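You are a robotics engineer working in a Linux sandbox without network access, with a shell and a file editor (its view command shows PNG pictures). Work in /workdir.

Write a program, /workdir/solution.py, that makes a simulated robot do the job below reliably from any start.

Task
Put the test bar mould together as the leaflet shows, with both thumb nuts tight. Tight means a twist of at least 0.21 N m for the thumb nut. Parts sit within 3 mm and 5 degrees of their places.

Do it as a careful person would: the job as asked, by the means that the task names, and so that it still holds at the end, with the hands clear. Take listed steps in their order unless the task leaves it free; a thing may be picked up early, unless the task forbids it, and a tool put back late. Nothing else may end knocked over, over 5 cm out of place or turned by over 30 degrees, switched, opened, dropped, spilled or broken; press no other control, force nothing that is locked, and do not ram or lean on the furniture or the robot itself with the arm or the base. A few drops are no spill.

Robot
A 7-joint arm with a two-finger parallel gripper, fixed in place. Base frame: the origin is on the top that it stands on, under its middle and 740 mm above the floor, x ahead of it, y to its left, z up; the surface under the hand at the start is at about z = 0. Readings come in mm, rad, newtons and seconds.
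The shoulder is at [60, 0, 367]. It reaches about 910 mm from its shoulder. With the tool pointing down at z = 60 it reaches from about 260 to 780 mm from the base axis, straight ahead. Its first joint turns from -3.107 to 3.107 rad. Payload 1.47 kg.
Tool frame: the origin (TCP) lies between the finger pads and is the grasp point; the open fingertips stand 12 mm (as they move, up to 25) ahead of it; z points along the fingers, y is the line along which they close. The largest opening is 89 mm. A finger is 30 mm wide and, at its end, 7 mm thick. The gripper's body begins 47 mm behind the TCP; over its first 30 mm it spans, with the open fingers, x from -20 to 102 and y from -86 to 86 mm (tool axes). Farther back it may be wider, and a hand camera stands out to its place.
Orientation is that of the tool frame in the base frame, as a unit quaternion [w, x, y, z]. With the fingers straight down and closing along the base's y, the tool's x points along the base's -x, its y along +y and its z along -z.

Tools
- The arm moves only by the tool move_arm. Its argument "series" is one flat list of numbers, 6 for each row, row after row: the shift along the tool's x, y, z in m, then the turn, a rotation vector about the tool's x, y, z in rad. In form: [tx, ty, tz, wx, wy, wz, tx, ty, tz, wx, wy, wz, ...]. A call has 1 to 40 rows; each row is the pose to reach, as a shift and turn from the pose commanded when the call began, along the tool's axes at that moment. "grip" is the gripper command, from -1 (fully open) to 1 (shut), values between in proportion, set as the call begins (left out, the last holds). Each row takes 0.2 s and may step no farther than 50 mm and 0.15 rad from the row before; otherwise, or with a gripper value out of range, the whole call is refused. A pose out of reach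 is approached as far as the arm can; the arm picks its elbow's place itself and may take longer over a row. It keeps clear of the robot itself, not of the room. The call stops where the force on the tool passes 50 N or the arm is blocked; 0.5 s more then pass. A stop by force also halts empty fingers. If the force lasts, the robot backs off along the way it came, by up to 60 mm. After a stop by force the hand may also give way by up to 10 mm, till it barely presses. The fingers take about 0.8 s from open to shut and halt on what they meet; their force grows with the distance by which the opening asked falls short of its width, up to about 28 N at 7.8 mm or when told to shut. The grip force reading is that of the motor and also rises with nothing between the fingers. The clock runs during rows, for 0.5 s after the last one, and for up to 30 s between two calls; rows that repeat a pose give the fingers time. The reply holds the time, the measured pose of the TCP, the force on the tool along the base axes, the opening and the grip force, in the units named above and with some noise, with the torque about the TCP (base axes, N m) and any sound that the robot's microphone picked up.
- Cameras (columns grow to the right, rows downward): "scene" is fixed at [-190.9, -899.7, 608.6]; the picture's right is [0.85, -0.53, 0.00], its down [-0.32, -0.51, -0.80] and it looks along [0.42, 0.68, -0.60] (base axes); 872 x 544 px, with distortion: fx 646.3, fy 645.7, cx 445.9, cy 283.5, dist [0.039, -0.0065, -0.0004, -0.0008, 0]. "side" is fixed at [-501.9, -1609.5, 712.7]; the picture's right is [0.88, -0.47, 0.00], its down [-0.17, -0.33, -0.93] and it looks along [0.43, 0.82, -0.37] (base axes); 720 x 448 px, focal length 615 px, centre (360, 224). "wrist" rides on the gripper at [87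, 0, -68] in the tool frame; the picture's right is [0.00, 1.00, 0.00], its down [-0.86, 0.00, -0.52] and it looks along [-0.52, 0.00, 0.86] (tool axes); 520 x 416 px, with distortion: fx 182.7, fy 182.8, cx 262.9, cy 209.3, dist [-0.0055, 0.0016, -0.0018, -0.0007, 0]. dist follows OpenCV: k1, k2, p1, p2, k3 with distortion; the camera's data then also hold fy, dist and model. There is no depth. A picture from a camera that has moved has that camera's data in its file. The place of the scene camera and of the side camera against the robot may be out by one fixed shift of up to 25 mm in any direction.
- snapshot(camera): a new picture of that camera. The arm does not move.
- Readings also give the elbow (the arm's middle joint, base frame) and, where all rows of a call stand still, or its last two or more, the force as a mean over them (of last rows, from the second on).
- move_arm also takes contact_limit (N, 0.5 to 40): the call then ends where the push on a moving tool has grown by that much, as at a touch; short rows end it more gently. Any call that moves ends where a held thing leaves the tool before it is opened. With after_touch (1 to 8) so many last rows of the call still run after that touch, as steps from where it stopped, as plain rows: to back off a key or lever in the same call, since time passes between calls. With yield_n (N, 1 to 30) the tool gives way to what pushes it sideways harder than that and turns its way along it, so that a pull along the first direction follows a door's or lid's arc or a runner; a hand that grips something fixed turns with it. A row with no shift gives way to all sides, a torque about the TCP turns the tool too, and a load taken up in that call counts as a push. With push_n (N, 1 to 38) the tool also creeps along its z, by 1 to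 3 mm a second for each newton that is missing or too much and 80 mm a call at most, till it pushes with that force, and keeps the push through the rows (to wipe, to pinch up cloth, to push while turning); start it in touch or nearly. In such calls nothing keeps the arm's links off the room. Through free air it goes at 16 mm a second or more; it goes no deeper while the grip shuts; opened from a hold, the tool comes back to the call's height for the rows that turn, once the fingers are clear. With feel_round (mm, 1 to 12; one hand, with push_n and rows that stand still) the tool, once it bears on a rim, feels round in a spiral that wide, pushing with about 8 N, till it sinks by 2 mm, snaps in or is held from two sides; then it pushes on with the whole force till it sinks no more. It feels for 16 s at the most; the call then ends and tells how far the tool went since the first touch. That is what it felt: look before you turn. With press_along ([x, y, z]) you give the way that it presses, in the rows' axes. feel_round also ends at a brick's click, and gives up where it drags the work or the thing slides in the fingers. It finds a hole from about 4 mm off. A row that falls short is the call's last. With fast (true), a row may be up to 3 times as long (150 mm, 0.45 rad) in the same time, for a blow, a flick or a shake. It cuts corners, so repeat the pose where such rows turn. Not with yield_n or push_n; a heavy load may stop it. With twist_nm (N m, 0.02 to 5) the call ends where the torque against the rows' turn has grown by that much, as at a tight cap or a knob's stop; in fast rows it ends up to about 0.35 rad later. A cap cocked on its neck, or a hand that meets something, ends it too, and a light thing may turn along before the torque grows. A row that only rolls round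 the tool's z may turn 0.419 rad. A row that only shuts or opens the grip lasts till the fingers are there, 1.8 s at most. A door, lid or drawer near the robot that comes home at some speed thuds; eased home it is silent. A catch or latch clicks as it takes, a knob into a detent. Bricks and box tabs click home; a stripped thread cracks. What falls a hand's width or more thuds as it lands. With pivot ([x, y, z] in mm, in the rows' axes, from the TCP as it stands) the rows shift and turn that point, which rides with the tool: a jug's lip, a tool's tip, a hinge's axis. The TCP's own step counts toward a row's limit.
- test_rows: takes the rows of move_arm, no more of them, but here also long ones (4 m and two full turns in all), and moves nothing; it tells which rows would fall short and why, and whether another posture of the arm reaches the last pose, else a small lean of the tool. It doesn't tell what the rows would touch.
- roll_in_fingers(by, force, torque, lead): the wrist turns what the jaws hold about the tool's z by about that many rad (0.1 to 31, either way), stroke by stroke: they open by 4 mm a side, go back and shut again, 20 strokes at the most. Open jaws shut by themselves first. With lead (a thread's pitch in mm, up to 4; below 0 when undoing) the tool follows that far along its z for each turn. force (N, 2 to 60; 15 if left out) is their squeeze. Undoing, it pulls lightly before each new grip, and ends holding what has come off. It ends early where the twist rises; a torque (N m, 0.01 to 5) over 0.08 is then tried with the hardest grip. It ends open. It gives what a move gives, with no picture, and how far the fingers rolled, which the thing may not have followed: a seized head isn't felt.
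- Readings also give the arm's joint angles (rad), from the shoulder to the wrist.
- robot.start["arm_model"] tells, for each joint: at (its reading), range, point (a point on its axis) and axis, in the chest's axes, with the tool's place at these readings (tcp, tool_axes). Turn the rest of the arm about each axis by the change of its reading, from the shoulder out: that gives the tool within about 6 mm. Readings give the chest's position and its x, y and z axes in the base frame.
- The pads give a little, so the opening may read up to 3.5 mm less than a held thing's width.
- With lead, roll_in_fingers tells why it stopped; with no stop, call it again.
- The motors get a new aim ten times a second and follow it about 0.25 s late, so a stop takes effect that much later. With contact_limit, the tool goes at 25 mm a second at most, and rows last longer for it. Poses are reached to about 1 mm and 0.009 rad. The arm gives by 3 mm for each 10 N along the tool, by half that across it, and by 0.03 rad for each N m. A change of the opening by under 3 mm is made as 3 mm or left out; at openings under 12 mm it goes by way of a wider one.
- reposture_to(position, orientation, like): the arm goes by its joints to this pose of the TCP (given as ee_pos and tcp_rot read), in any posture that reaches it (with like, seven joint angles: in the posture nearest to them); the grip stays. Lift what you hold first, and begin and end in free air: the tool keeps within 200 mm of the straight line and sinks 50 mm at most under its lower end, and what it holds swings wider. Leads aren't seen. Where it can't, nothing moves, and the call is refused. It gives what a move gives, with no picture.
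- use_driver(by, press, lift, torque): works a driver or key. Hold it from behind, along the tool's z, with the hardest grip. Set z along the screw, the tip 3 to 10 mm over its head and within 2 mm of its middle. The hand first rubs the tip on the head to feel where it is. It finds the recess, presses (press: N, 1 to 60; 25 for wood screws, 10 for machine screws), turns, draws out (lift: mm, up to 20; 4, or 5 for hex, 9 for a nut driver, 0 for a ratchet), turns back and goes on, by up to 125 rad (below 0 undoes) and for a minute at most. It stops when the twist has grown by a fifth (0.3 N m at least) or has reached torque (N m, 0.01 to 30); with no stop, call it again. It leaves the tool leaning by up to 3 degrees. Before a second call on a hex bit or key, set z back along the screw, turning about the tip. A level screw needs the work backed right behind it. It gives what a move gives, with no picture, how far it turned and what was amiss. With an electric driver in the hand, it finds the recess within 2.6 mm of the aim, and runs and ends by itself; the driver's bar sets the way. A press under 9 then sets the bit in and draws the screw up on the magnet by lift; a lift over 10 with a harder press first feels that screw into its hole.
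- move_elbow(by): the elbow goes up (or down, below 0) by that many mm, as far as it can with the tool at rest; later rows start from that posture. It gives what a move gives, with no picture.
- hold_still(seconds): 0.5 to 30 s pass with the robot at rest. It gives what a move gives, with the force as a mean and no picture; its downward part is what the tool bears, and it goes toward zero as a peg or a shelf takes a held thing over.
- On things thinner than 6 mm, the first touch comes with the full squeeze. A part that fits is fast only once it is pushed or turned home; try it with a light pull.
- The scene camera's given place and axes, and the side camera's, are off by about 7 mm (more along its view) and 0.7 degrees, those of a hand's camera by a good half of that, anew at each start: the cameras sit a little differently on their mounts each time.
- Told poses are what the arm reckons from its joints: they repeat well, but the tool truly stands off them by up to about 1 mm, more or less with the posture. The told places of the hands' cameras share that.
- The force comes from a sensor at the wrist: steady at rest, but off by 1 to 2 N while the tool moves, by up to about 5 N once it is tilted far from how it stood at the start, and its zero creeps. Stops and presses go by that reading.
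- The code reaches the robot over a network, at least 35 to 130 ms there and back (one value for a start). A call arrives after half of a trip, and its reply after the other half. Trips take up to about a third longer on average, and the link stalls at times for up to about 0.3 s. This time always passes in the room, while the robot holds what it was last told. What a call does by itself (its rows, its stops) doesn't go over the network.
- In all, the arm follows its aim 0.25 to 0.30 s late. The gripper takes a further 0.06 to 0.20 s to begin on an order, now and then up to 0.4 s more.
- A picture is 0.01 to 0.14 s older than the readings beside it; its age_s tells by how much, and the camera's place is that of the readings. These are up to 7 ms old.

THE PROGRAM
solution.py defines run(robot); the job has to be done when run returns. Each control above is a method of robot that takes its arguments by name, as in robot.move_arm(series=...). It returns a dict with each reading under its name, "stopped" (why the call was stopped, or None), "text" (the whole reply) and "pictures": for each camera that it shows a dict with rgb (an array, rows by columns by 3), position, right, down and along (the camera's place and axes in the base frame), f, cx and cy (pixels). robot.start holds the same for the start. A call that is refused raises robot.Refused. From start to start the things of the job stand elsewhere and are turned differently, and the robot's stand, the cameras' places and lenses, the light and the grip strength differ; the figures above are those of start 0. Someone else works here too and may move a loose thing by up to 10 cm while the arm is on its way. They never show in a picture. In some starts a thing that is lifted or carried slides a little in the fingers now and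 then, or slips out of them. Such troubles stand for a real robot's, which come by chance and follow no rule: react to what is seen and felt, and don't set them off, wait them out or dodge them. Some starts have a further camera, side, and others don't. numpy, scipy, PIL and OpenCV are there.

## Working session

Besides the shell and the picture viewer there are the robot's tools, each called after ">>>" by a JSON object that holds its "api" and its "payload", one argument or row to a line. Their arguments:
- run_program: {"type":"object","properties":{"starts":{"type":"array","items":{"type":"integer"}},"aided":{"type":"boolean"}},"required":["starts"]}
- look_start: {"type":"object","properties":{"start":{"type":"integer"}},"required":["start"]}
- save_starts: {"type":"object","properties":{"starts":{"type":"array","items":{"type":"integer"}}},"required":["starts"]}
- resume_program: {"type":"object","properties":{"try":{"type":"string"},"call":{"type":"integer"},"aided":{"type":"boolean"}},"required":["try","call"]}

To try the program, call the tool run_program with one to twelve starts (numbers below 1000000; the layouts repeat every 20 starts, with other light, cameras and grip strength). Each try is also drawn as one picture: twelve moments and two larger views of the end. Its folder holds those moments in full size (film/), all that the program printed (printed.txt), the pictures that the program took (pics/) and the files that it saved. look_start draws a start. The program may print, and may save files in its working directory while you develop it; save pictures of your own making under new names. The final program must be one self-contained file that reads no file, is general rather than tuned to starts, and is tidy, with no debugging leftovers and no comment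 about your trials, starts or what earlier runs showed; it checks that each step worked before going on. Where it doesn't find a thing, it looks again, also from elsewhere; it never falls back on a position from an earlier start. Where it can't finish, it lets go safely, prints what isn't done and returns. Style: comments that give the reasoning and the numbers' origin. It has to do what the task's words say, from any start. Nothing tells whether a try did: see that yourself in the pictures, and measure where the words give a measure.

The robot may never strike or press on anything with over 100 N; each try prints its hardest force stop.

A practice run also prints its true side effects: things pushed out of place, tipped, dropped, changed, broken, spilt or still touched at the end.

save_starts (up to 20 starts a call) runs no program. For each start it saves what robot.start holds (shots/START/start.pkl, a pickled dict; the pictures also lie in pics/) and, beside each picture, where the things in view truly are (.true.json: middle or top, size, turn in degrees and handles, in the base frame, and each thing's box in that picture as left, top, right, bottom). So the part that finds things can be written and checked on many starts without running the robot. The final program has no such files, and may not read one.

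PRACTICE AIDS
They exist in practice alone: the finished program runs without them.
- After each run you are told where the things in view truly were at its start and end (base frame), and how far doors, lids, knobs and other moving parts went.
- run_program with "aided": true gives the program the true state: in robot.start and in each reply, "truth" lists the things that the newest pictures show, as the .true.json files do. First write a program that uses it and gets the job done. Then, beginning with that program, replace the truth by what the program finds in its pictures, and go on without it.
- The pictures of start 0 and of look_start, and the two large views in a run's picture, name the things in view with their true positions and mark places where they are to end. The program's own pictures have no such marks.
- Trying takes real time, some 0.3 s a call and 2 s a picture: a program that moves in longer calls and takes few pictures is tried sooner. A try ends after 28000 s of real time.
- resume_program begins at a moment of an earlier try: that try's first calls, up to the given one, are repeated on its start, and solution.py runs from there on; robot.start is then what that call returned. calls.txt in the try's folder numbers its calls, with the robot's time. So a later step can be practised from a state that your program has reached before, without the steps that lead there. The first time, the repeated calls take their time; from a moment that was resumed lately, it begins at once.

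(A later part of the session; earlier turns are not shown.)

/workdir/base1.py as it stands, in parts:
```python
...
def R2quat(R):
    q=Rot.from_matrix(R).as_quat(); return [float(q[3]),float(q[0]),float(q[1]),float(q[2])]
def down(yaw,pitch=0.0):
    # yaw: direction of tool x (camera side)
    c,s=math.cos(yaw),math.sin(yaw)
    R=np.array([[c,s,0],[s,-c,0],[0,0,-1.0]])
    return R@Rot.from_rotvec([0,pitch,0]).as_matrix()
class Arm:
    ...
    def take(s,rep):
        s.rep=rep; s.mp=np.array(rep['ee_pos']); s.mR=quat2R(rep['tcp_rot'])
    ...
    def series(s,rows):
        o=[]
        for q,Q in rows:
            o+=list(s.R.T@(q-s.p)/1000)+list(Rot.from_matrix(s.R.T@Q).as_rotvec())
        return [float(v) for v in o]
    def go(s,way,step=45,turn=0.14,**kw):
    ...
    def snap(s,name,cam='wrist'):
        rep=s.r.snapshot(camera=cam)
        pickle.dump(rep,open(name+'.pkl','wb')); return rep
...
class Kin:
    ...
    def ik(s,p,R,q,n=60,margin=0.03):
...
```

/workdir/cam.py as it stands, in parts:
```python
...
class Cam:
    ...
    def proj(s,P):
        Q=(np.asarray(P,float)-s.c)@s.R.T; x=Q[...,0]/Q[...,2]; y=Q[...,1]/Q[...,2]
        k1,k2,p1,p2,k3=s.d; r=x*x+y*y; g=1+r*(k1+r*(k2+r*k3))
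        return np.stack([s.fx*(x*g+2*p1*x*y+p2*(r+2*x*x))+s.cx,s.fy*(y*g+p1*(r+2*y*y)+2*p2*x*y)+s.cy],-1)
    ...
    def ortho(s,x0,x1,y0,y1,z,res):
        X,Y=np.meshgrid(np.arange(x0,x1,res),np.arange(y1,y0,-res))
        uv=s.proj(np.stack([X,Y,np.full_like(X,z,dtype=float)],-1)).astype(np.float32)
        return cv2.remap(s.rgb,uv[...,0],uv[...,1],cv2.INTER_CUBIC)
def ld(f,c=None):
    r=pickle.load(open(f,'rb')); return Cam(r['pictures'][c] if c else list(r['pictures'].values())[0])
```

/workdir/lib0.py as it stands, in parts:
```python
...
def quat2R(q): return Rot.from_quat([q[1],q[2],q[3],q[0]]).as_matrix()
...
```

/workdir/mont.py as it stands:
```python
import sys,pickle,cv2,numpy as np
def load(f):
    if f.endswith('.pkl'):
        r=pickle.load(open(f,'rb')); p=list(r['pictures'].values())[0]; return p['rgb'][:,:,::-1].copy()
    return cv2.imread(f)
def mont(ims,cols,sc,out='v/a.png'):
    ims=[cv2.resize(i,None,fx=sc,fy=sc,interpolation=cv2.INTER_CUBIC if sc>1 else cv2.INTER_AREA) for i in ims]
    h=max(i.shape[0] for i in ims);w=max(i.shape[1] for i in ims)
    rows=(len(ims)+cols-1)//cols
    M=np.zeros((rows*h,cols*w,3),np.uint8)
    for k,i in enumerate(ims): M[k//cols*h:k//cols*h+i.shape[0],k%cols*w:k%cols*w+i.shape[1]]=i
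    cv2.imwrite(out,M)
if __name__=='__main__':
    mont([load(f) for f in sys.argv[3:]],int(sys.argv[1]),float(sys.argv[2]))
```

View /workdir/v/a.png

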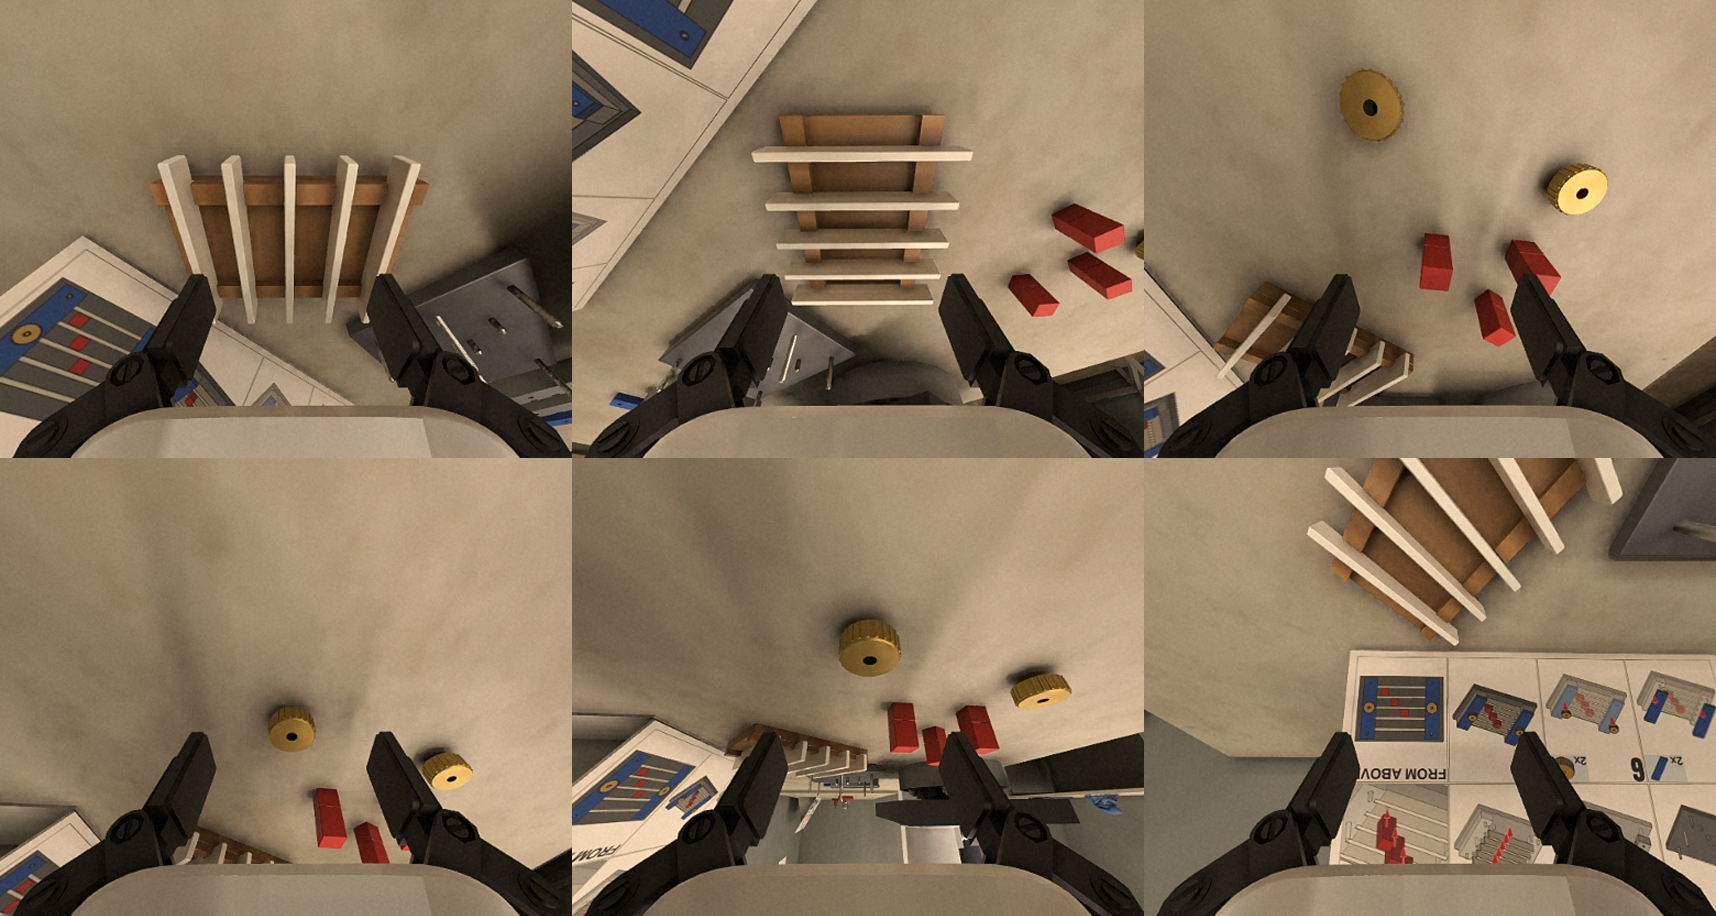

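```bash
cd /workdir; python3 -c "
from mont import *
R='runs/004_start7/'
ims=[load(R+'p1.pkl')[60:300,110:400],load(R+'d1.pkl')[130:250,130:275],load(R+'d8.pkl')[130:290,220:410],load(R+'l1.pkl')[10:180,150:330]]
ims=[cv2.resize(i,None,fx=f,fy=f,interpolation=cv2.INTER_CUBIC) for i,f in zip(ims,[3,6,4.5,4.2])]
mont(ims,2,1)
"
python3 -c "
import pickle,numpy as np
from lib0 import *
np.set_printoptions(precision=3,suppress=True,linewidth=150)
for i in range(0,20,3):
    s=pickle.load(open(f'shots/{i}/start.pkl','rb')); w=s['pictures']['wrist']; R=quat2R(s['tcp_rot'])
    print(R.T@(w['position']-s['ee_pos']),R.T@w['along'],R.T@w['right'],w['f'],w['fy'],w['cx'],w['cy'],w['dist'])
"
```

```text
[ 86.725  -0.786 -67.949] [-0.518 -0.     0.855] [-0.001  1.     0.   ] 182.7 182.8 262.9 209.3 [-0.005  0.002 -0.002 -0.001  0.   ]
[ 86.201   0.628 -67.9  ] [-0.517 -0.     0.856] [-0.001  1.    -0.   ] 182.7 182.8 262.9 209.3 [-0.005  0.002 -0.002 -0.001  0.   ]
[ 85.7  -0.1 -68. ] [-0.516  0.     0.856] [0.002 1.    0.001] 182.7 182.8 262.9 209.3 [-0.005  0.002 -0.002 -0.001  0.   ]
[ 86.6     0.336 -67.899] [-0.516 -0.002  0.857] [0.001 1.    0.002] 182.7 182.8 262.9 209.3 [-0.005  0.002 -0.002 -0.001  0.   ]
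[ 87.3    -0.164 -68.   ] [-0.517 -0.003  0.856] [-0.002  1.     0.003] 182.7 182.8 262.9 209.3 [-0.005  0.002 -0.002 -0.001  0.   ]
[ 86.801  -0.426 -67.9  ] [-0.516 -0.001  0.856] [-0.001  1.     0.001] 182.7 182.8 262.9 209.3 [-0.005  0.002 -0.002 -0.001  0.   ]
[ 86.498   0.873 -67.9  ] [-0.516 -0.002  0.856] [-0.003  1.     0.   ] 182.7 182.8 262.9 209.3 [-0.005  0.002 -0.002 -0.001  0.   ]
```

View /workdir/v/a.png

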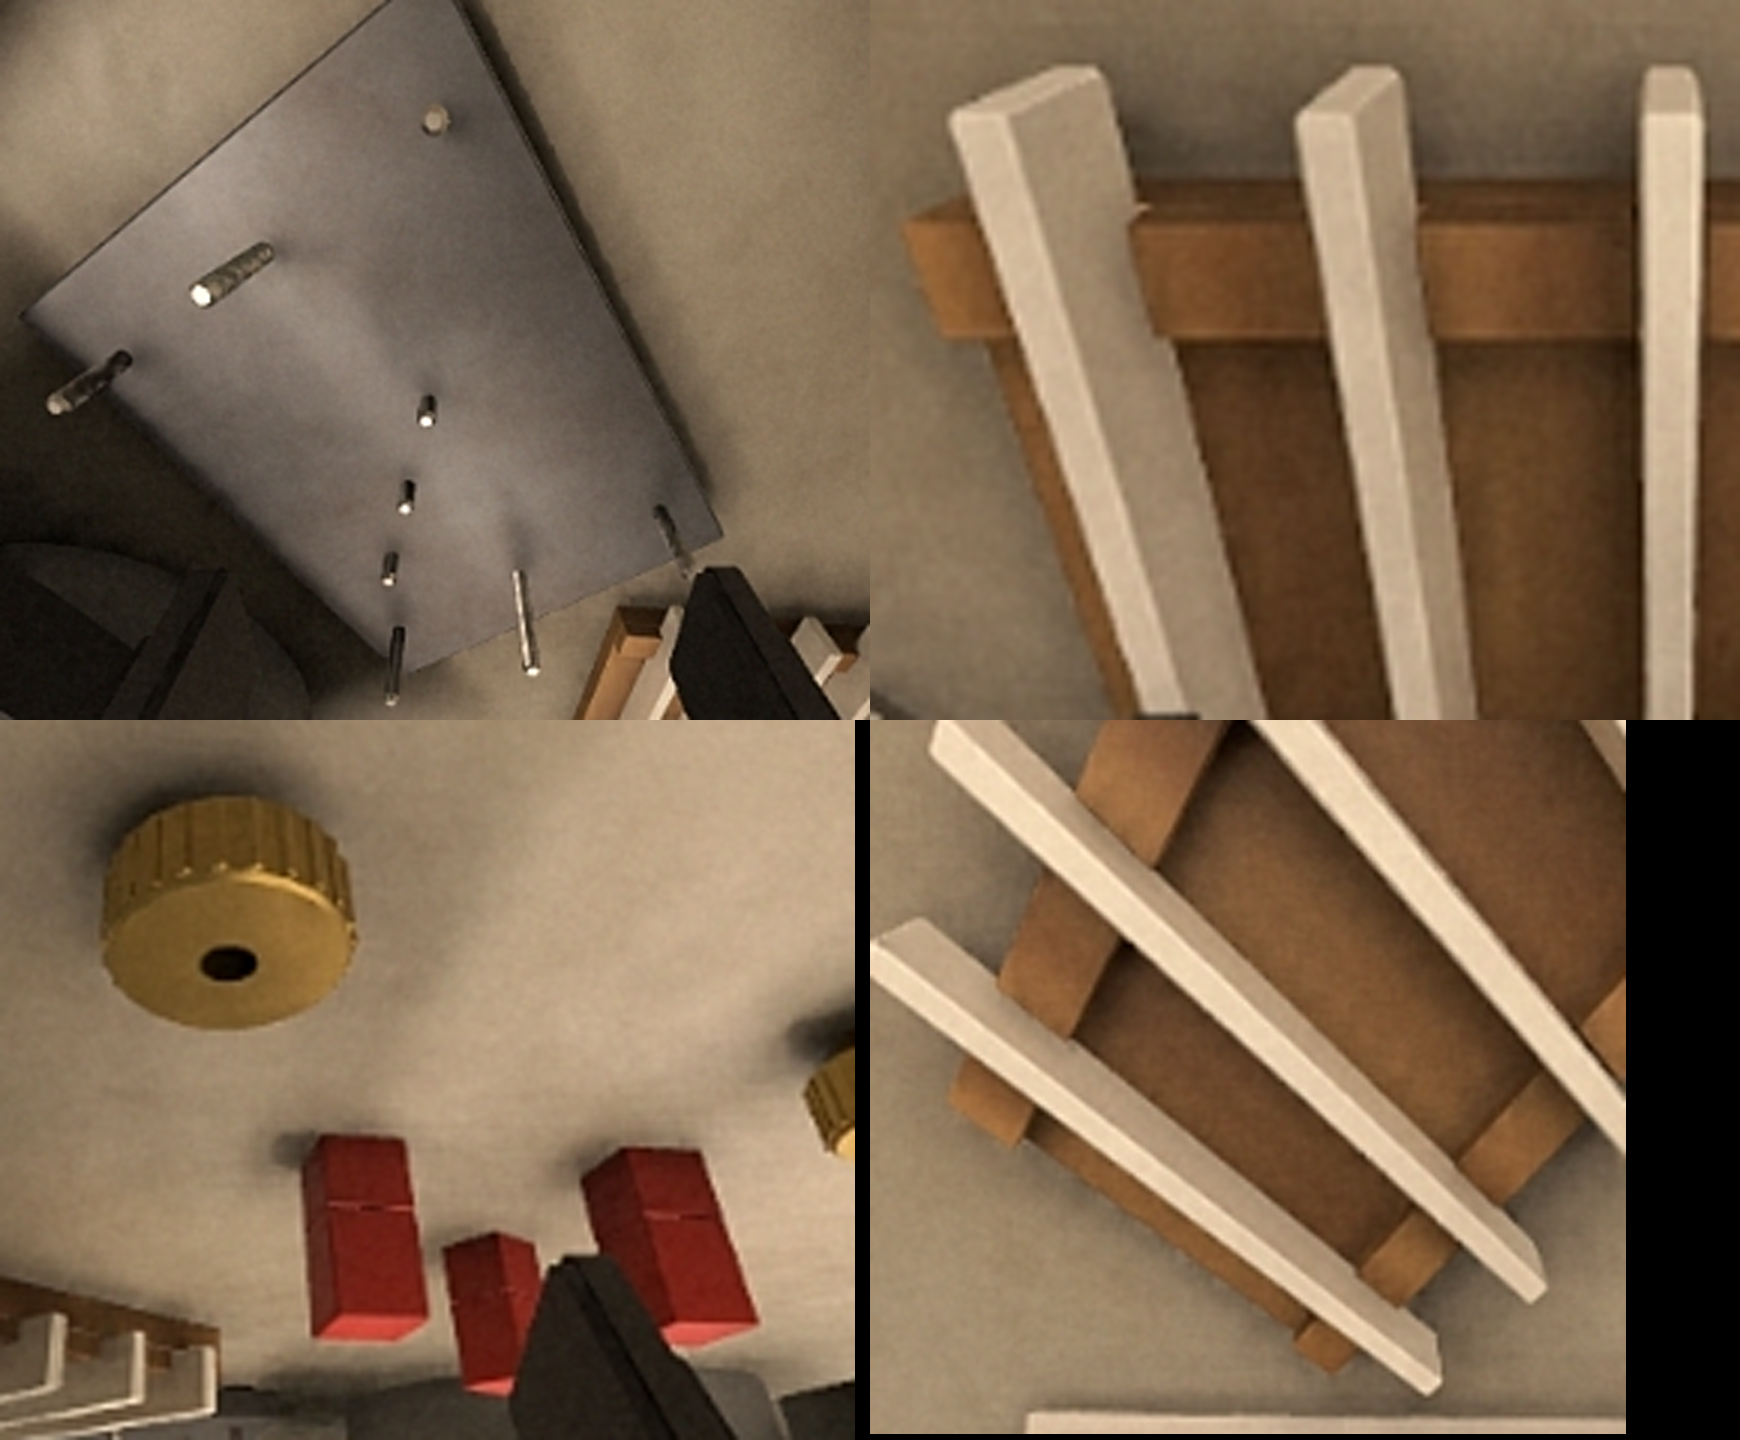

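```bash
cd /workdir; cat > ba0.py <<'E'
import numpy as np, cv2, pickle, glob
from cam import *
from scipy.spatial.transform import Rotation as Rot
from scipy.optimize import least_squares
np.set_printoptions(precision=3,suppress=True,linewidth=150)
def rz(a): c,s=np.cos(a),np.sin(a); return np.array([[c,-s,0],[s,c,0],[0,0,1.]])
def seg(a,b,n,trim=0.06):
    a=np.array(a,float);b=np.array(b,float); t=np.linspace(trim,1-trim,n)[:,None]
    return a+(b-a)*t,np.tile((b-a)/np.linalg.norm(b-a),(n,1))
def circ(c,r,n):
    t=np.arange(n)*2*np.pi/n
    return np.c_[c[0]+r*np.cos(t),c[1]+r*np.sin(t),np.full(n,c[2])],np.c_[-np.sin(t),np.cos(t),0*t]
def cat(L): return np.vstack([l[0] for l in L]),np.vstack([l[1] for l in L])
def rect(x0,x1,y0,y1,z,nx,ny): return [seg([x0,y0,z],[x1,y0,z],nx),seg([x0,y1,z],[x1,y1,z],nx),seg([x0,y0,z],[x0,y1,z],ny,.15),seg([x1,y0,z],[x1,y1,z],ny,.15)]
G=dict(pT=12.,pL=105.,pW=80.,bH=22.,bL=75.,bW=17.,hx=2.,hy=60.,hr=3.5,sH=10.,sL=75.,sW=17.,shx=0.,shy=60.,shr=3.6,slp=25.,slw=3.4,sld=6.,dH=34.,dL=65.,dW=3.,kH=38.,kW=9.,nH=18.,nR=13.5,nr=3.2)
def model(kind,g):
    if kind=='plate': return cat(rect(-g['pL'],g['pL'],-g['pW'],g['pW'],g['pT'],30,24))
    if kind=='bar':
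        z=g['bH'];W=g['bW'];L=g['bL']
        E=[seg([W,-L,z],[W,L,z],20),seg([-W,-L,z],[W,-L,z],5,.2),seg([-W,L,z],[W,L,z],5,.2)]
        for k in range(-2,3):
            y=k*g['slp'];w=g['slw'];d=-W+g['sld']
            E+=[seg([d,y-w,z],[d,y+w,z],2,.35),seg([-W,y-w,z],[d,y-w,z],2,.35),seg([-W,y+w,z],[d,y+w,z],2,.35),seg([-W,y+w,z],[-W,y+g['slp']-w,z],3,.25)]
        return cat(E+[circ([g['hx'],k*g['hy'],z],g['hr'],12) for k in(-1,0,1)])
    if kind=='strap': return cat(rect(-g['sW'],g['sW'],-g['sL'],g['sL'],g['sH'],5,20)+[circ([g['shx'],k*g['shy'],g['sH']],g['shr'],12) for k in(-1,0,1)])
    if kind=='div': return cat(rect(-g['dL'],g['dL'],-g['dW'],g['dW'],g['dH'],20,2))
    if kind=='block': return cat(rect(-g['kW'],g['kW'],-g['kW'],g['kW'],g['kH'],5,5))
    if kind=='nut': return cat([circ([0,0,g['nH']],g['nR'],24),circ([0,0,g['nH']],g['nr'],12)])
O=[('plate',240,50,-90),('bar',201,229,-85),('bar',204,306,-86),('strap',236,371,-82),('strap',165,439,-96),('div',247,-137,-130),('div',272,-157,-130),('div',296,-178,-130),('div',321,-198,-130),('div',345,-219,-130),('block',134,-262,-124),('block',121,-318,-93),('block',187,-319,-94),('nut',107,-372,0),('nut',224,-405,0)]
F=sorted(glob.glob('runs/003_start7/v*.pkl')+glob.glob('runs/004_start7/[pd]*.pkl'))
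V=[ld(f) for f in F]
for v in V: v.c0=v.c.copy(); v.R0=v.R.copy(); v.f=cv2.GaussianBlur(v.rgb.astype(np.float32),(0,0),0.6)
mask=np.ones((416,520),np.uint8)
cv2.fillPoly(mask,[np.array([[0,400],[100,318],[135,312],[172,244],[192,244],[202,280],[172,360],[350,360],[328,280],[338,244],[358,244],[395,312],[430,318],[520,395],[520,416],[0,416]])],0)
keys=list(G); ng=len(keys)
def unpack(x):
    g=dict(zip(keys,x[:ng])); he=x[ng:ng+6]; po=x[ng+6:ng+6+3*len(O)].reshape(-1,3); pv=x[ng+6+3*len(O):].reshape(-1,6)
    for v,e in zip(V,pv):
        v.c=v.c0+v.R0.T@he[:3]+e[:3]; v.R=Rot.from_rotvec(he[3:]/100).as_matrix()@v.R0@Rot.from_rotvec(e[3:]/100).as_matrix()
    M={k:model(k,g) for k in set(o[0] for o in O)}
    P=[];T=[]
    for o,p in zip(O,po):
        R=rz(np.radians(p[2])); P.append(M[o[0]][0]@R.T+[p[0],p[1],0]); T.append(M[o[0]][1]@R.T)
    return np.vstack(P),np.vstack(T),pv,po
def measure(v,P,T,rad):
    Q=(P-v.c)@v.R.T; ok=(Q[:,2]>20)&(np.linalg.norm(Q,axis=1)<260)&(np.abs(Q[:,0])<1.4*Q[:,2])&(np.abs(Q[:,1])<1.1*Q[:,2])
    i=np.where(ok)[0]
    if not len(i): return i,np.zeros((0,2)),np.zeros((0,2))
    u=v.proj(P[i]); t=v.proj(P[i]+T[i]*.1)-u; t/=np.linalg.norm(t,axis=1)[:,None]; n=np.c_[-t[:,1],t[:,0]]
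    s=np.arange(-rad-.5,rad+.51,.25)
    xy=(u[:,None]+n[:,None]*s[None,:,None]).astype(np.float32)
    pr=cv2.remap(v.f,xy[...,0],xy[...,1],cv2.INTER_CUBIC); m=cv2.remap(mask,xy[...,0],xy[...,1],cv2.INTER_NEAREST).all(1)
    g=np.linalg.norm(pr[:,4:]-pr[:,:-4],axis=2); s=s[2:-2]
    k=(g*np.exp(-(s/rad)**2/2)).argmax(1); r=np.arange(len(k)); good=m&(k>0)&(k<len(s)-1)&(g[r,k]>12); k=np.clip(k,1,len(s)-2)
    a,b,c=g[r,k-1],g[r,k],g[r,k+1]; d=s[k]+.25*np.clip((a-c)/(2*(a-2*b+c)-1e-9),-1,1)
    return i[good],(u+n*d[:,None])[good],n[good]
x0=np.r_[list(G.values()),np.zeros(6),np.array([o[1:] for o in O],float).ravel(),np.zeros(6*len(V))]
if __name__=='__main__':
  x=x0.copy()
  for rad in (6,5,4,3,2,1.5,1.5):
    P,T,_,_=unpack(x); Ms=[measure(v,P,T,rad) for v in V]
    def res(x):
        P,T,pv,po=unpack(x)
        r=[((v.proj(P[i])-u)*n).sum(1)/.3 for v,(i,u,n) in zip(V,Ms)]
        return np.concatenate(r+[(pv/[.4,.4,.4,.1,.1,.1]).ravel()*3,(x-x0)[:ng]/(1 if rad>3 else 5)*3,(po-[o[1:] for o in O]).ravel()])
    N=sum(len(m[0]) for m in Ms)
    for it in range(3):
        r=res(x); J=np.array([(res(x+np.eye(len(x))[k]*1e-3)-r)/1e-3 for k in range(len(x))]).T if it==0 else J
        w=np.ones(len(r)); w[:N]=1/(1+(r[:N]/(rad*.8))**2)
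        x-=np.linalg.solve(J.T@(J*w[:,None])+1e-3*np.eye(len(x)),J.T@(w*r))
    print(rad,N,np.median(np.abs(r[:N]))*.3,x[ng:ng+6])
  print({k:round(float(a),2) for k,a in zip(keys,x)}); P,T,pv,po=unpack(x); print(po); print(pv)
  np.save('ba0.npy',x)
E
time python3 ba0.py
```

```text
6 3762 0.390391359169398 [-1.227 -1.779  0.737 -0.417 -0.204 -0.142]
5 3931 0.20409636253727215 [-1.4   -1.63   0.566 -0.539 -0.255 -0.083]
4 3960 0.18129249472133638 [-1.299 -1.679  0.471 -0.53  -0.259 -0.022]
3 3965 0.1529766417176829 [-1.327 -1.635  0.201 -0.529 -0.339  0.037]
2 3924 0.14342626657564345 [-1.381 -1.588  0.082 -0.555 -0.386  0.045]
1.5 3914 0.14048908052286407 [-1.414 -1.626  0.006 -0.543 -0.391  0.034]
1.5 3896 0.1382686876795856 [-1.412 -1.628 -0.03  -0.541 -0.386  0.039]
{'pT': 16.59, 'pL': 104.44, 'pW': 77.5, 'bH': 21.76, 'bL': 74.75, 'bW': 16.59, 'hx': -0.4, 'hy': 61.85, 'hr': 3.47, 'sH': 9.71, 'sL': 74.6, 'sW': 16.87, 'shx': 0.04, 'shy': 61.82, 'shr': 3.68, 'slp': 25.89, 'slw': 4.24, 'sld': 5.2, 'dH': 32.76, 'dL': 65.05, 'dW': 2.73, 'kH': 37.55, 'kW': 9.0, 'nH': 17.86, 'nR': 13.42, 'nr': 3.2}
[[ 242.166   50.886  -90.063]
 [ 200.699  229.729  -85.194]
 [ 204.136  306.523  -85.802]
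 [ 235.694  371.723  -82.256]
 [ 165.013  439.729  -96.315]
 [ 247.231 -136.124 -129.893]
 [ 271.803 -156.661 -129.91 ]
 [ 296.445 -177.248 -129.866]
 [ 321.093 -197.858 -129.888]
 [ 345.66  -218.458 -129.905]
 [ 133.729 -261.54  -124.169]
 [ 120.739 -317.194  -93.157]
 [ 186.944 -318.839  -94.135]
 [ 106.841 -371.508    0.   ]
 [ 223.764 -404.846   -0.   ]]
[[-0.134 -0.496  0.556  0.081 -0.047 -0.092]
 [-0.632  0.061 -0.386  0.016 -0.038  0.064]
 [ 0.138 -0.288  0.077  0.014  0.017 -0.018]
 [ 0.174 -0.329 -0.427  0.079  0.027  0.009]
 [ 0.582 -0.001 -0.065  0.     0.092  0.   ]
 [ 0.135  0.239 -0.145 -0.012  0.016  0.012]
 [ 0.229  0.247  0.025 -0.079  0.024 -0.011]
 [-0.064 -0.052  0.004 -0.023  0.007  0.022]
 [ 0.065  0.193  0.099 -0.039  0.008 -0.012]
 [-0.156  0.331 -0.041 -0.048 -0.03  -0.008]
 [ 0.17   0.032  0.213 -0.046 -0.005  0.023]
 [-0.04   0.009  0.111 -0.024 -0.015 -0.009]
 [-0.182  0.081  0.091 -0.016 -0.022 -0.014]
 [-0.024 -0.002 -0.062 -0.008 -0.005 -0.016]
 [-0.019  0.103  0.102 -0.01  -0.016  0.007]
 [ 0.094  0.121 -0.01  -0.005  0.011  0.016]
 [ 0.106 -0.063  0.069 -0.005 -0.022  0.013]
 [-0.022 -0.313  0.062  0.009 -0.012 -0.028]
 [ 0.259 -0.071  0.028  0.005  0.031  0.019]
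 [-0.385 -0.005 -0.143 -0.012 -0.037  0.007]
 [-0.144  0.015 -0.031 -0.003 -0.018  0.016]
 [-0.326  0.087 -0.281 -0.022 -0.037 -0.022]
 [-0.146  0.039 -0.269  0.     0.004 -0.014]
 [ 0.396 -0.003  0.109 -0.006  0.015  0.054]
 [-0.108 -0.081  0.302  0.018 -0.009 -0.046]]
real	0m4.493s
user	0m5.246s
sys	0m0.156s
```

```bash
cd /workdir; cat > ba1.py <<'E'
from ba0 import *
import mont
x=np.load('ba0.npy'); unpack(x)
ims=[]
for name in ['004_start7/p0','004_start7/p2','003_start7/v1','004_start7/p5']:
    v=V[[name in f for f in F].index(True)]
    im=v.ortho(150,330,-65,165,15,0.25)[:,:,::-1].copy()
    im=np.clip(im*1.6,0,255).astype(np.uint8)
    for X in range(160,330,20): cv2.line(im,((X-150)*4,0),((X-150)*4,12),(0,255,0),1)
    for X in (160,320): cv2.line(im,((X-150)*4,0),((X-150)*4,2000),(0,255,0),1)
    for Y in (-54.3,155.7): cv2.line(im,(0,int((165-Y)*4)),(2000,int((165-Y)*4)),(0,255,0),1)
    ims.append(im)
mont.mont(ims[:3],3,0.8)
E
python3 ba1.py
```

```text
(no output)
```

View /workdir/v/a.png

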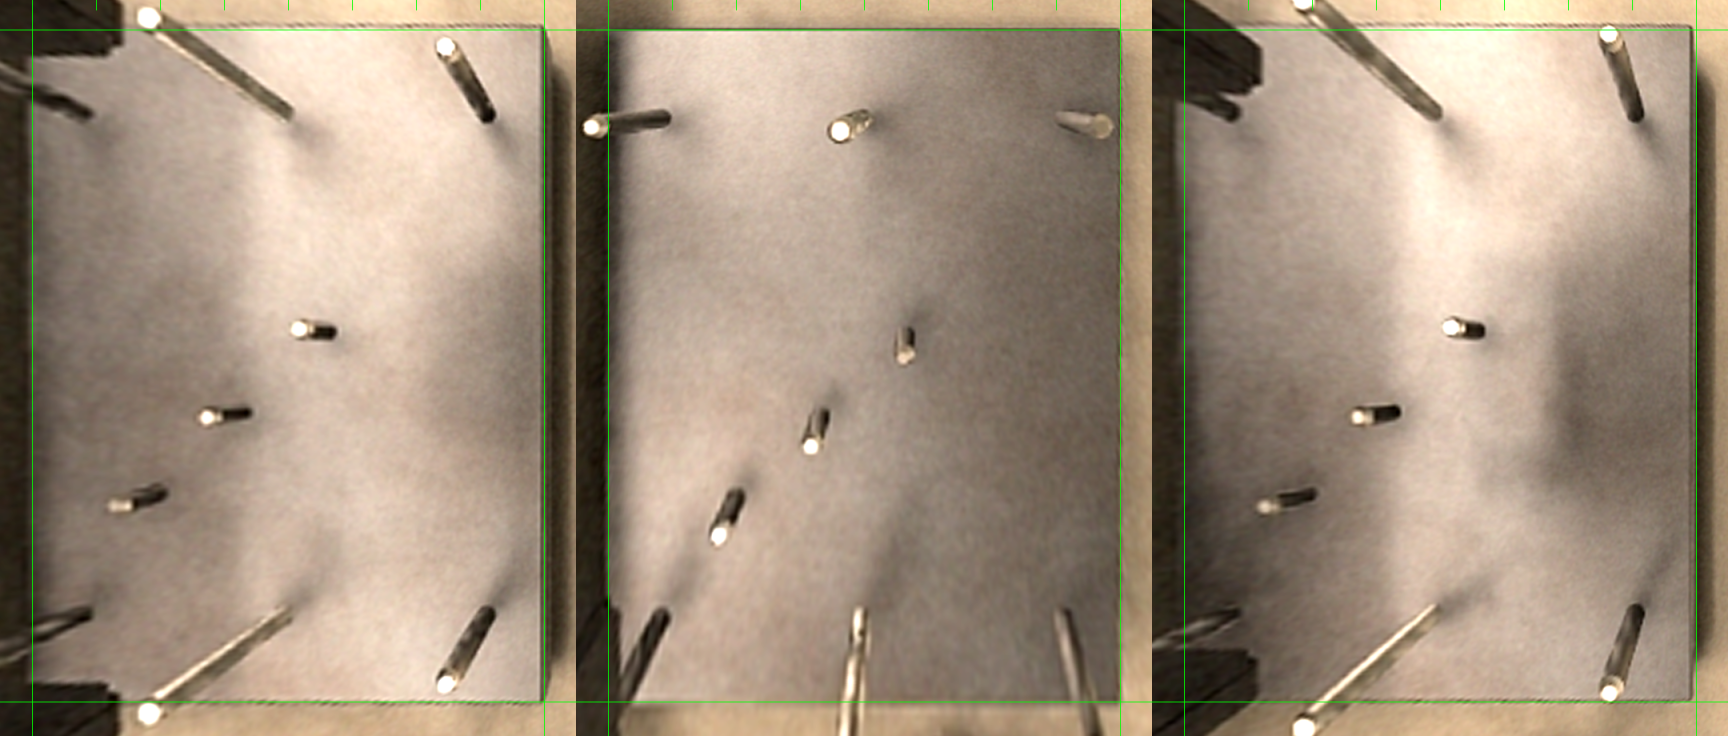

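```bash
cd /workdir; cat > ba2.py <<'E'
import ba0
from ba0 import *
x=np.load('ba0.npy'); unpack(x)
G0=dict(G)
pins=[(240,127.5,65),(240,-26.5,65),(302,127.5,53),(302,-26.5,53),(178,127.5,53),(178,-26.5,53),(253,61.5,30),(227,35.5,30),(201,9.5,30)]
for p in pins:
    p=np.array(p,float)
    for it in range(3):
        A=[];b=[];obs=[]
        for v,f in zip(V,F):
            if not ('/p' in f or '/v' in f): continue
            Q=(p-v.c)@v.R.T
            if Q[2]<20 or np.linalg.norm(Q)>260: continue
            u=v.proj(p); 
            if not(8<u[0]<510 and 8<u[1]<400) or not mask[int(u[1]),int(u[0])]: continue
            r=int(np.ceil(4.5*183/Q[2])); x0,y0=int(round(u[0])),int(round(u[1]))
            w=v.f[y0-r:y0+r+1,x0-r:x0+r+1,2]
            if w.max()<200: continue
            w=np.clip(w-w.max()*.8,0,None); yy,xx=np.mgrid[-r:r+1,-r:r+1]
            uv=np.array([x0+(w*xx).sum()/w.sum(),y0+(w*yy).sum()/w.sum()])
            d=v.ray([uv])[0]; d/=np.linalg.norm(d); M=np.eye(3)-np.outer(d,d); A.append(M); b.append(M@v.c)
        if len(A)<2: break
        A=np.array(A);b=np.array(b); w=np.ones(len(A))
        for k in range(10):
            p=np.linalg.lstsq((A*w[:,None,None]).reshape(-1,3),(b*w[:,None]).ravel(),rcond=None)[0]; e=np.linalg.norm(A@p-b,axis=1); w=1/np.sqrt(1+(e/.3)**2)
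    print(p-[240,50.7,0],len(A),np.median(e).round(2))
import mont
ims=[]
for name,b,z in [('003_start7/v6',(225,290,215,265),22),('003_start7/v7',(225,290,275,325),22)]:
    v=V[[name in f for f in F].index(True)]
    ims.append(v.ortho(*b,z,0.08)[:,:,::-1])
v=V[['p4' in f for f in F].index(True)]
ims.append(cv2.resize(v.rgb[20:150,130:300,::-1],None,fx=4.8,fy=4.8,interpolation=cv2.INTER_CUBIC))
v=V[['d9' in f for f in F].index(True)]
ims.append(cv2.resize(v.rgb[150:280,180:350,::-1],None,fx=4.8,fy=4.8,interpolation=cv2.INTER_CUBIC))
mont.mont(ims,2,1)
E
python3 ba2.py
```

```text
[-0.299 77.592 64.497] 9 0.37
[ -0.487 -77.358  63.565] 5 0.22
[61.856 78.842 51.501] 4 0.17
[ 62.191 -77.62   52.366] 2 0.11
[-62.   76.8  53. ] 1 0.11
[-62.  -77.2  53. ] 0 0.11
[12.561 10.493 30.244] 6 0.51
[-13.414 -14.771  30.842] 4 0.22
[-39.449 -39.944  30.804] 3 0.15
```

View /workdir/v/a.png

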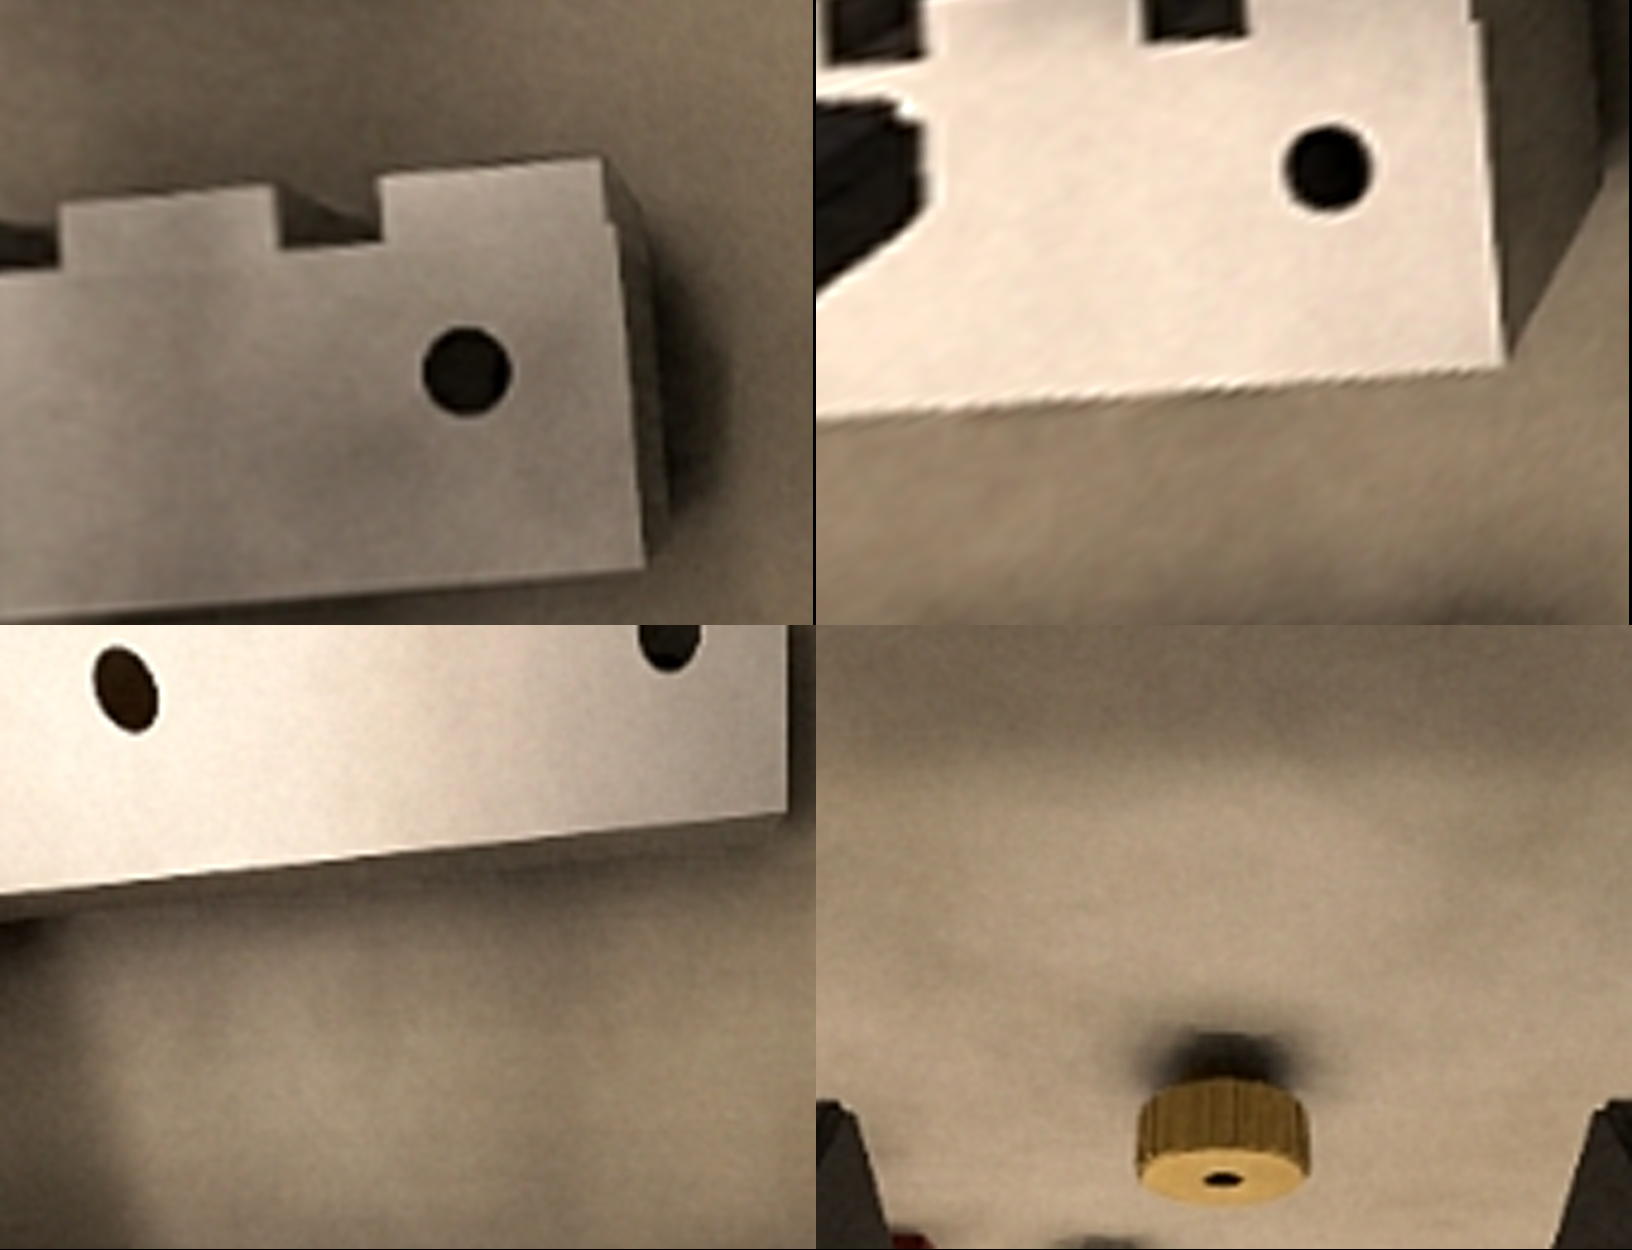

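```bash
cd /workdir; cat base1.py > solution.py; cat >> solution.py <<'E'
import re
def short(rep): return ' '.join('%s'%(v,) for k,v in rep.items() if k in('stopped','time_s','ee_pos','tcp_rot','force','torque','finger_gap','grasp_force'))
def run(robot):
    a=Arm(robot); k=Kin(robot.start)
    def rep_to(p,R,seed):
        q,ok=k.ik(np.array(p,float),R,seed)
        try:
            rep=robot.reposture_to(position=[float(v) for v in p],orientation=R2quat(R),like=[float(v) for v in q]); a.take(rep); a.p=np.array(p,float); a.R=R
            print('repost',p,ok,q.round(2),short(rep),rep['joint angles']); return True
        except robot.Refused as e:
            print('refused',p,q.round(2),e); return False
    def probe(start,R,d,n=36,st=4):
        rows=a.rows([([a.p[0],a.p[1],a.p[2]],R),(start,R)],step=300,turn=3)
        m0=len(rows); rows+=[(np.array(start)+np.array(d)*st*i,R) for i in range(1,n)]
        t=robot.test_rows(series=a.series(rows))['text']
        m=re.search(r'\(row (\d+): (.*?); short by ([\d.]+)',t)
        if not m: return 'free'
        p=np.array(start)+np.array(d)*(st*(int(m.group(1))-m0)-float(m.group(3)))
        return '%.0f%s'%(p@np.abs(d),'' if 'body' in m.group(2) else '!'+m.group(2)[:12])
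    a.go([([380,-250,330],a.R)])
    rep_to([300,-100,250],down(0),[0,-0.5,0,2.7,0,1,0])
    rep_to([270,180,160],down(1.57),[0.7,0,0,2.7,0,0.4,-0.8])
    for gap in (8,20,46,89):
        rep=a.go([(a.p,a.R)],grip=1-gap/44.5); print(short(rep))
        for yaw in ((0,90,179) if gap==20 else (90,)):
            print(gap,yaw,[(z,probe([270,170,z],down(np.radians(yaw)),[-1,0,0],38)) for z in (-60,-30,0,15,30,40,45,50,55,60,70,80,100,120)])
    a.go([(a.p,a.R)],grip=1-20/44.5)
    a.go([([100,330,160],down(1.57))])
    print('slab +y',[(z,probe([100,330,z],down(1.57),[0,-1,0])) for z in (30,100,120)])
    a.go([([300,200,160],down(1.0)),([300,-200,160],down(-1)),([100,-260,160],down(-1.57))])
    print('slab -y',[(z,probe([100,-260,z],down(-1.57),[0,1,0])) for z in (30,100,120)])
    a.go([([300,-200,160],down(-1))])
    rep_to([240,50,130],down(1.57),[0.2,0,0,2.8,2.3,0.2,0.0])
    for z in (45,50,55,60,70,100): print('col',z,probe([240,50,z],down(1.57),[-1,0,0]),probe([240,0,z],down(1.57),[-1,0,0]),probe([240,0,z],down(3.1),[-1,0,0]))
    # accuracy
    tgt=np.array([240,50,110.]); R=down(1.57)
    for d in [(0,0,0),(0,0,0),(0,0,0),(0.5,0,0),(0,0.5,0),(-0.5,0,0),(0,0,-10),(0,0,0),(0,0,-10),(0,0,-5)]:
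        tgt=tgt+d; a.p=a.mp.copy(); a.R=a.mR.copy()
        rep=a.go([(tgt,R)]); print(d,(a.mp-tgt).round(2),Rot.from_matrix(a.mR@R.T).as_rotvec().round(4),rep['time_s'])
    rep=robot.hold_still(seconds=1); print(short(rep))
    a.go([([280,200,160],down(1.57))])
    rep_to([165,439,100],down(-0.1),[1.2,0.2,0,2.3,0,0.5,1.2])
    rep=a.go([([165,439,45],a.R)],grip=1); print(short(rep))
    R=down(1.4,0.6); p=np.array([115,444,10.])-R[:,2]*25+R[:,0]*15
    print(R.round(2))
    R=down(1.4,0.6) if down(1.4,0.6)[1,2]>0 else down(1.4,-0.6); p=np.array([115,444,10.])-R[:,2]*25+R[:,0]*15
    rep=a.go([([165,439,70],a.R),(p+[0,0,30],R),(p+[0,0,8],R)]); print(short(rep))
    rep=a.go([(p-[0,0,8],R)],contact_limit=4); print(rep['text'],p)
    a.snap('g0')
    rep=a.go([(a.p+[0,0,-2],a.R)]); print(short(rep))
    for i in range(3):
        rep=a.go([(a.p+[0,15,0],a.R)],step=5); print(short(rep))
    rep=a.go([(a.p+[0,0,80],a.R)]); a.snap('g1')
    # bar
    a.go([([204,306,100],down(0.07))],grip=1-48/44.5); a.go([([204,306,28],a.R)]); a.snap('b0')
    rep=a.go([(a.p,a.R)],grip=1); print(short(rep))
    rep=a.go([(a.p+[0,0,30],a.R)]); print(short(rep)); rep=robot.hold_still(seconds=1); print(short(rep)); a.snap('b1')
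    rep=a.go([(a.p+[0,0,-35],a.R)],contact_limit=5); print(short(rep))
    rep=a.go([(a.p,a.R)],grip=1-48/44.5); print(short(rep))
    rep=a.go([(a.p+[0,0,60],a.R)]); print(short(rep))
E
```

```text
(no output)
```

>>> {"api": "run_program", "payload": {
  "starts": [7],
  "aided": true
}}

```text
start 7: the program ran to its end; ended at 83 s after 154 calls; force stops 0; side effects: none; picture: runs/005_start7/film.png
truly, at the start (base frame, mm): slotted end bar middle [201.0, 229.0, 11.0], turned -85.0 degrees; clamp strap middle [236.0, 371.0, 5.0], turned -82.0 degrees; slotted end bar middle [204.0, 306.0, 11.0], turned -86.0 degrees; clamp strap middle [165.0, 439.0, 5.0], turned -96.0 degrees; divider strip middle [247.0, -137.0, 23.0], turned -130.0 degrees; divider strip middle [272.0, -157.0, 23.0], turned -130.0 degrees; divider strip middle [296.0, -178.0, 23.0], turned -130.0 degrees; divider strip middle [321.0, -198.0, 23.0], turned -130.0 degrees; divider strip middle [345.0, -219.0, 23.0], turned -130.0 degrees; stop block middle [134.0, -262.0, 19.0], turned -124.0 degrees; stop block middle [121.0, -318.0, 19.0], turned -93.0 degrees; stop block middle [187.0, -319.0, 19.0], turned -94.0 degrees; thumb nut middle [107.0, -372.0, 9.0], turned -114.0 degrees; thumb nut middle [224.0, -405.0, 9.0], turned -64.0 degrees; leaflet middle [514.0, -75.0, 133.0], turned -91.0 degrees; divider holder middle [296.0, -178.0, 10.0], turned -130.0 degrees
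truly, at the end (base frame, mm): slotted end bar middle [201.0, 229.0, 11.0], turned -85.0 degrees; clamp strap middle [236.0, 371.0, 5.0], turned -82.0 degrees; slotted end bar middle [204.0, 307.0, 11.0], turned -86.0 degrees; clamp strap middle [161.0, 467.0, 5.0], turned -116.0 degrees; divider strip middle [247.0, -137.0, 23.0], turned -130.0 degrees; divider strip middle [272.0, -157.0, 23.0], turned -130.0 degrees; divider strip middle [296.0, -178.0, 23.0], turned -130.0 degrees; divider strip middle [321.0, -198.0, 23.0], turned -130.0 degrees; divider strip middle [345.0, -219.0, 23.0], turned -130.0 degrees; stop block middle [134.0, -262.0, 19.0], turned -124.0 degrees; stop block middle [121.0, -318.0, 19.0], turned -93.0 degrees; stop block middle [187.0, -319.0, 19.0], turned -94.0 degrees; thumb nut middle [107.0, -372.0, 9.0], turned -114.0 degrees; thumb nut middle [224.0, -405.0, 9.0], turned -64.0 degrees; mould base plate middle [240.0, 50.0, 33.0], turned -90.0 degrees
the force on the tool changed by as much as was asked; the commanded pose now lies on the row's line, as far along as the tool got
time_s: 64.6
ee_pos: [115.1, 441.8, 39.1]
tcp_rot: [-0.191, 0.731, 0.615, 0.226]
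force: [0.6, 0.6, 1.5]
torque: [-0.14, 0.08, 0.06]
finger_gap: 0.0
grasp_force: 22.0
joint angles: [2.189, 0.977, -0.787, 2.564, -0.473, -0.909, 0.89]
elbow: [-62.0, 237.0, 500.0]
joints allow a turn about the tool's z of: [4.887, -0.873]
chest position: [0.1, 0.0, 367.0]
chest axes: [[1.0, 0.0, 0.0], [0.0, 1.0, 0.0], [0.0, 0.0, 1.0]]
stopped in row 1: the force on the tool changed by as much as was asked; the commanded pose now lies on the row's line, as far along as the tool got [114.70493235 442.28923206  39.10302747]
None 65.6 [115.2, 442.0, 39.1] [-0.19, 0.731, 0.615, 0.226] [1.2, -1.2, 5.9] [-0.19, 0.08, 0.1] 0.0 22.1
None 66.9 [115.4, 456.6, 39.1] [-0.19, 0.732, 0.614, 0.225] [1.2, -2.3, 5.9] [-0.18, 0.08, 0.06] 0.0 21.6
None 68.1 [114.7, 471.4, 39.0] [-0.19, 0.732, 0.614, 0.226] [0.6, -2.5, 7.3] [-0.2, 0.11, 0.05] 0.0 22.1
None 69.4 [114.5, 488.6, 38.7] [-0.191, 0.731, 0.615, 0.227] [1.1, 0.0, 5.5] [-0.14, 0.11, 0.08] 0.0 21.9
None 76.1 [203.5, 306.6, 28.3] [0.001, 0.999, 0.037, 0.0] [0.3, -1.2, 1.6] [0.03, -0.34, -0.08] 34.0 27.9
None 77.1 [203.3, 306.3, 57.6] [0.002, 0.999, 0.037, -0.001] [0.1, -0.2, -2.9] [0.01, 0.02, 0.0] 34.0 28.1
None 78.7 [203.5, 306.6, 57.7] [0.001, 0.999, 0.037, -0.001] [0.0, -0.2, -2.8] [0.01, 0.0, 0.0] 34.0 28.6
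STOP time_s: 81.1
ee_pos: [203.4, 306.9, 28.2]
tcp_rot: [0.001, 0.999, 0.037, 0.0]
force: [0.1, -0.1, -2.3]
torque: [0.01, 0.01, 0.01]
finger_gap: 34.0
grasp_force: 28.2
joint angles: [1.141, 0.421, -0.003, 2.667, 0.021, 0.056, 1.045]
elbow: [130.1, 152.1, 612.8]
joints allow a turn about the tool's z of: [2.967, -5.061]
chest position: [0.1, 0.0, 367.0]
chest axes: [[1.0, 0.0, 0.0], [0.0, 1.0, 0.0], [0.0, 0.0, 1.0]]
stopped in row 1: the force on the tool changed by as much as was asked; the commanded pose now lies on the row's line, as far along as the tool got
stopped in row 1: the force on the tool changed by as much as was asked; the commanded pose now lies on the row's line, as far along as the tool got 81.1 [203.4, 306.9, 28.2] [0.001, 0.999, 0.037, 0.0] [0.1, -0.1, -2.3] [0.01, 0.01, 0.01] 34.0 28.2
None 82.3 [203.5, 307.1, 28.2] [0.001, 0.999, 0.037, 0.0] [0.0, -0.1, 0.3] [0.0, 0.0, 0.01] 47.6 0.0
None 83.4 [203.5, 306.2, 88.2] [0.0, 0.999, 0.037, 0.0] [0.1, 0.0, 0.1] [-0.01, 0.02, 0.0] 47.6 0.0
```

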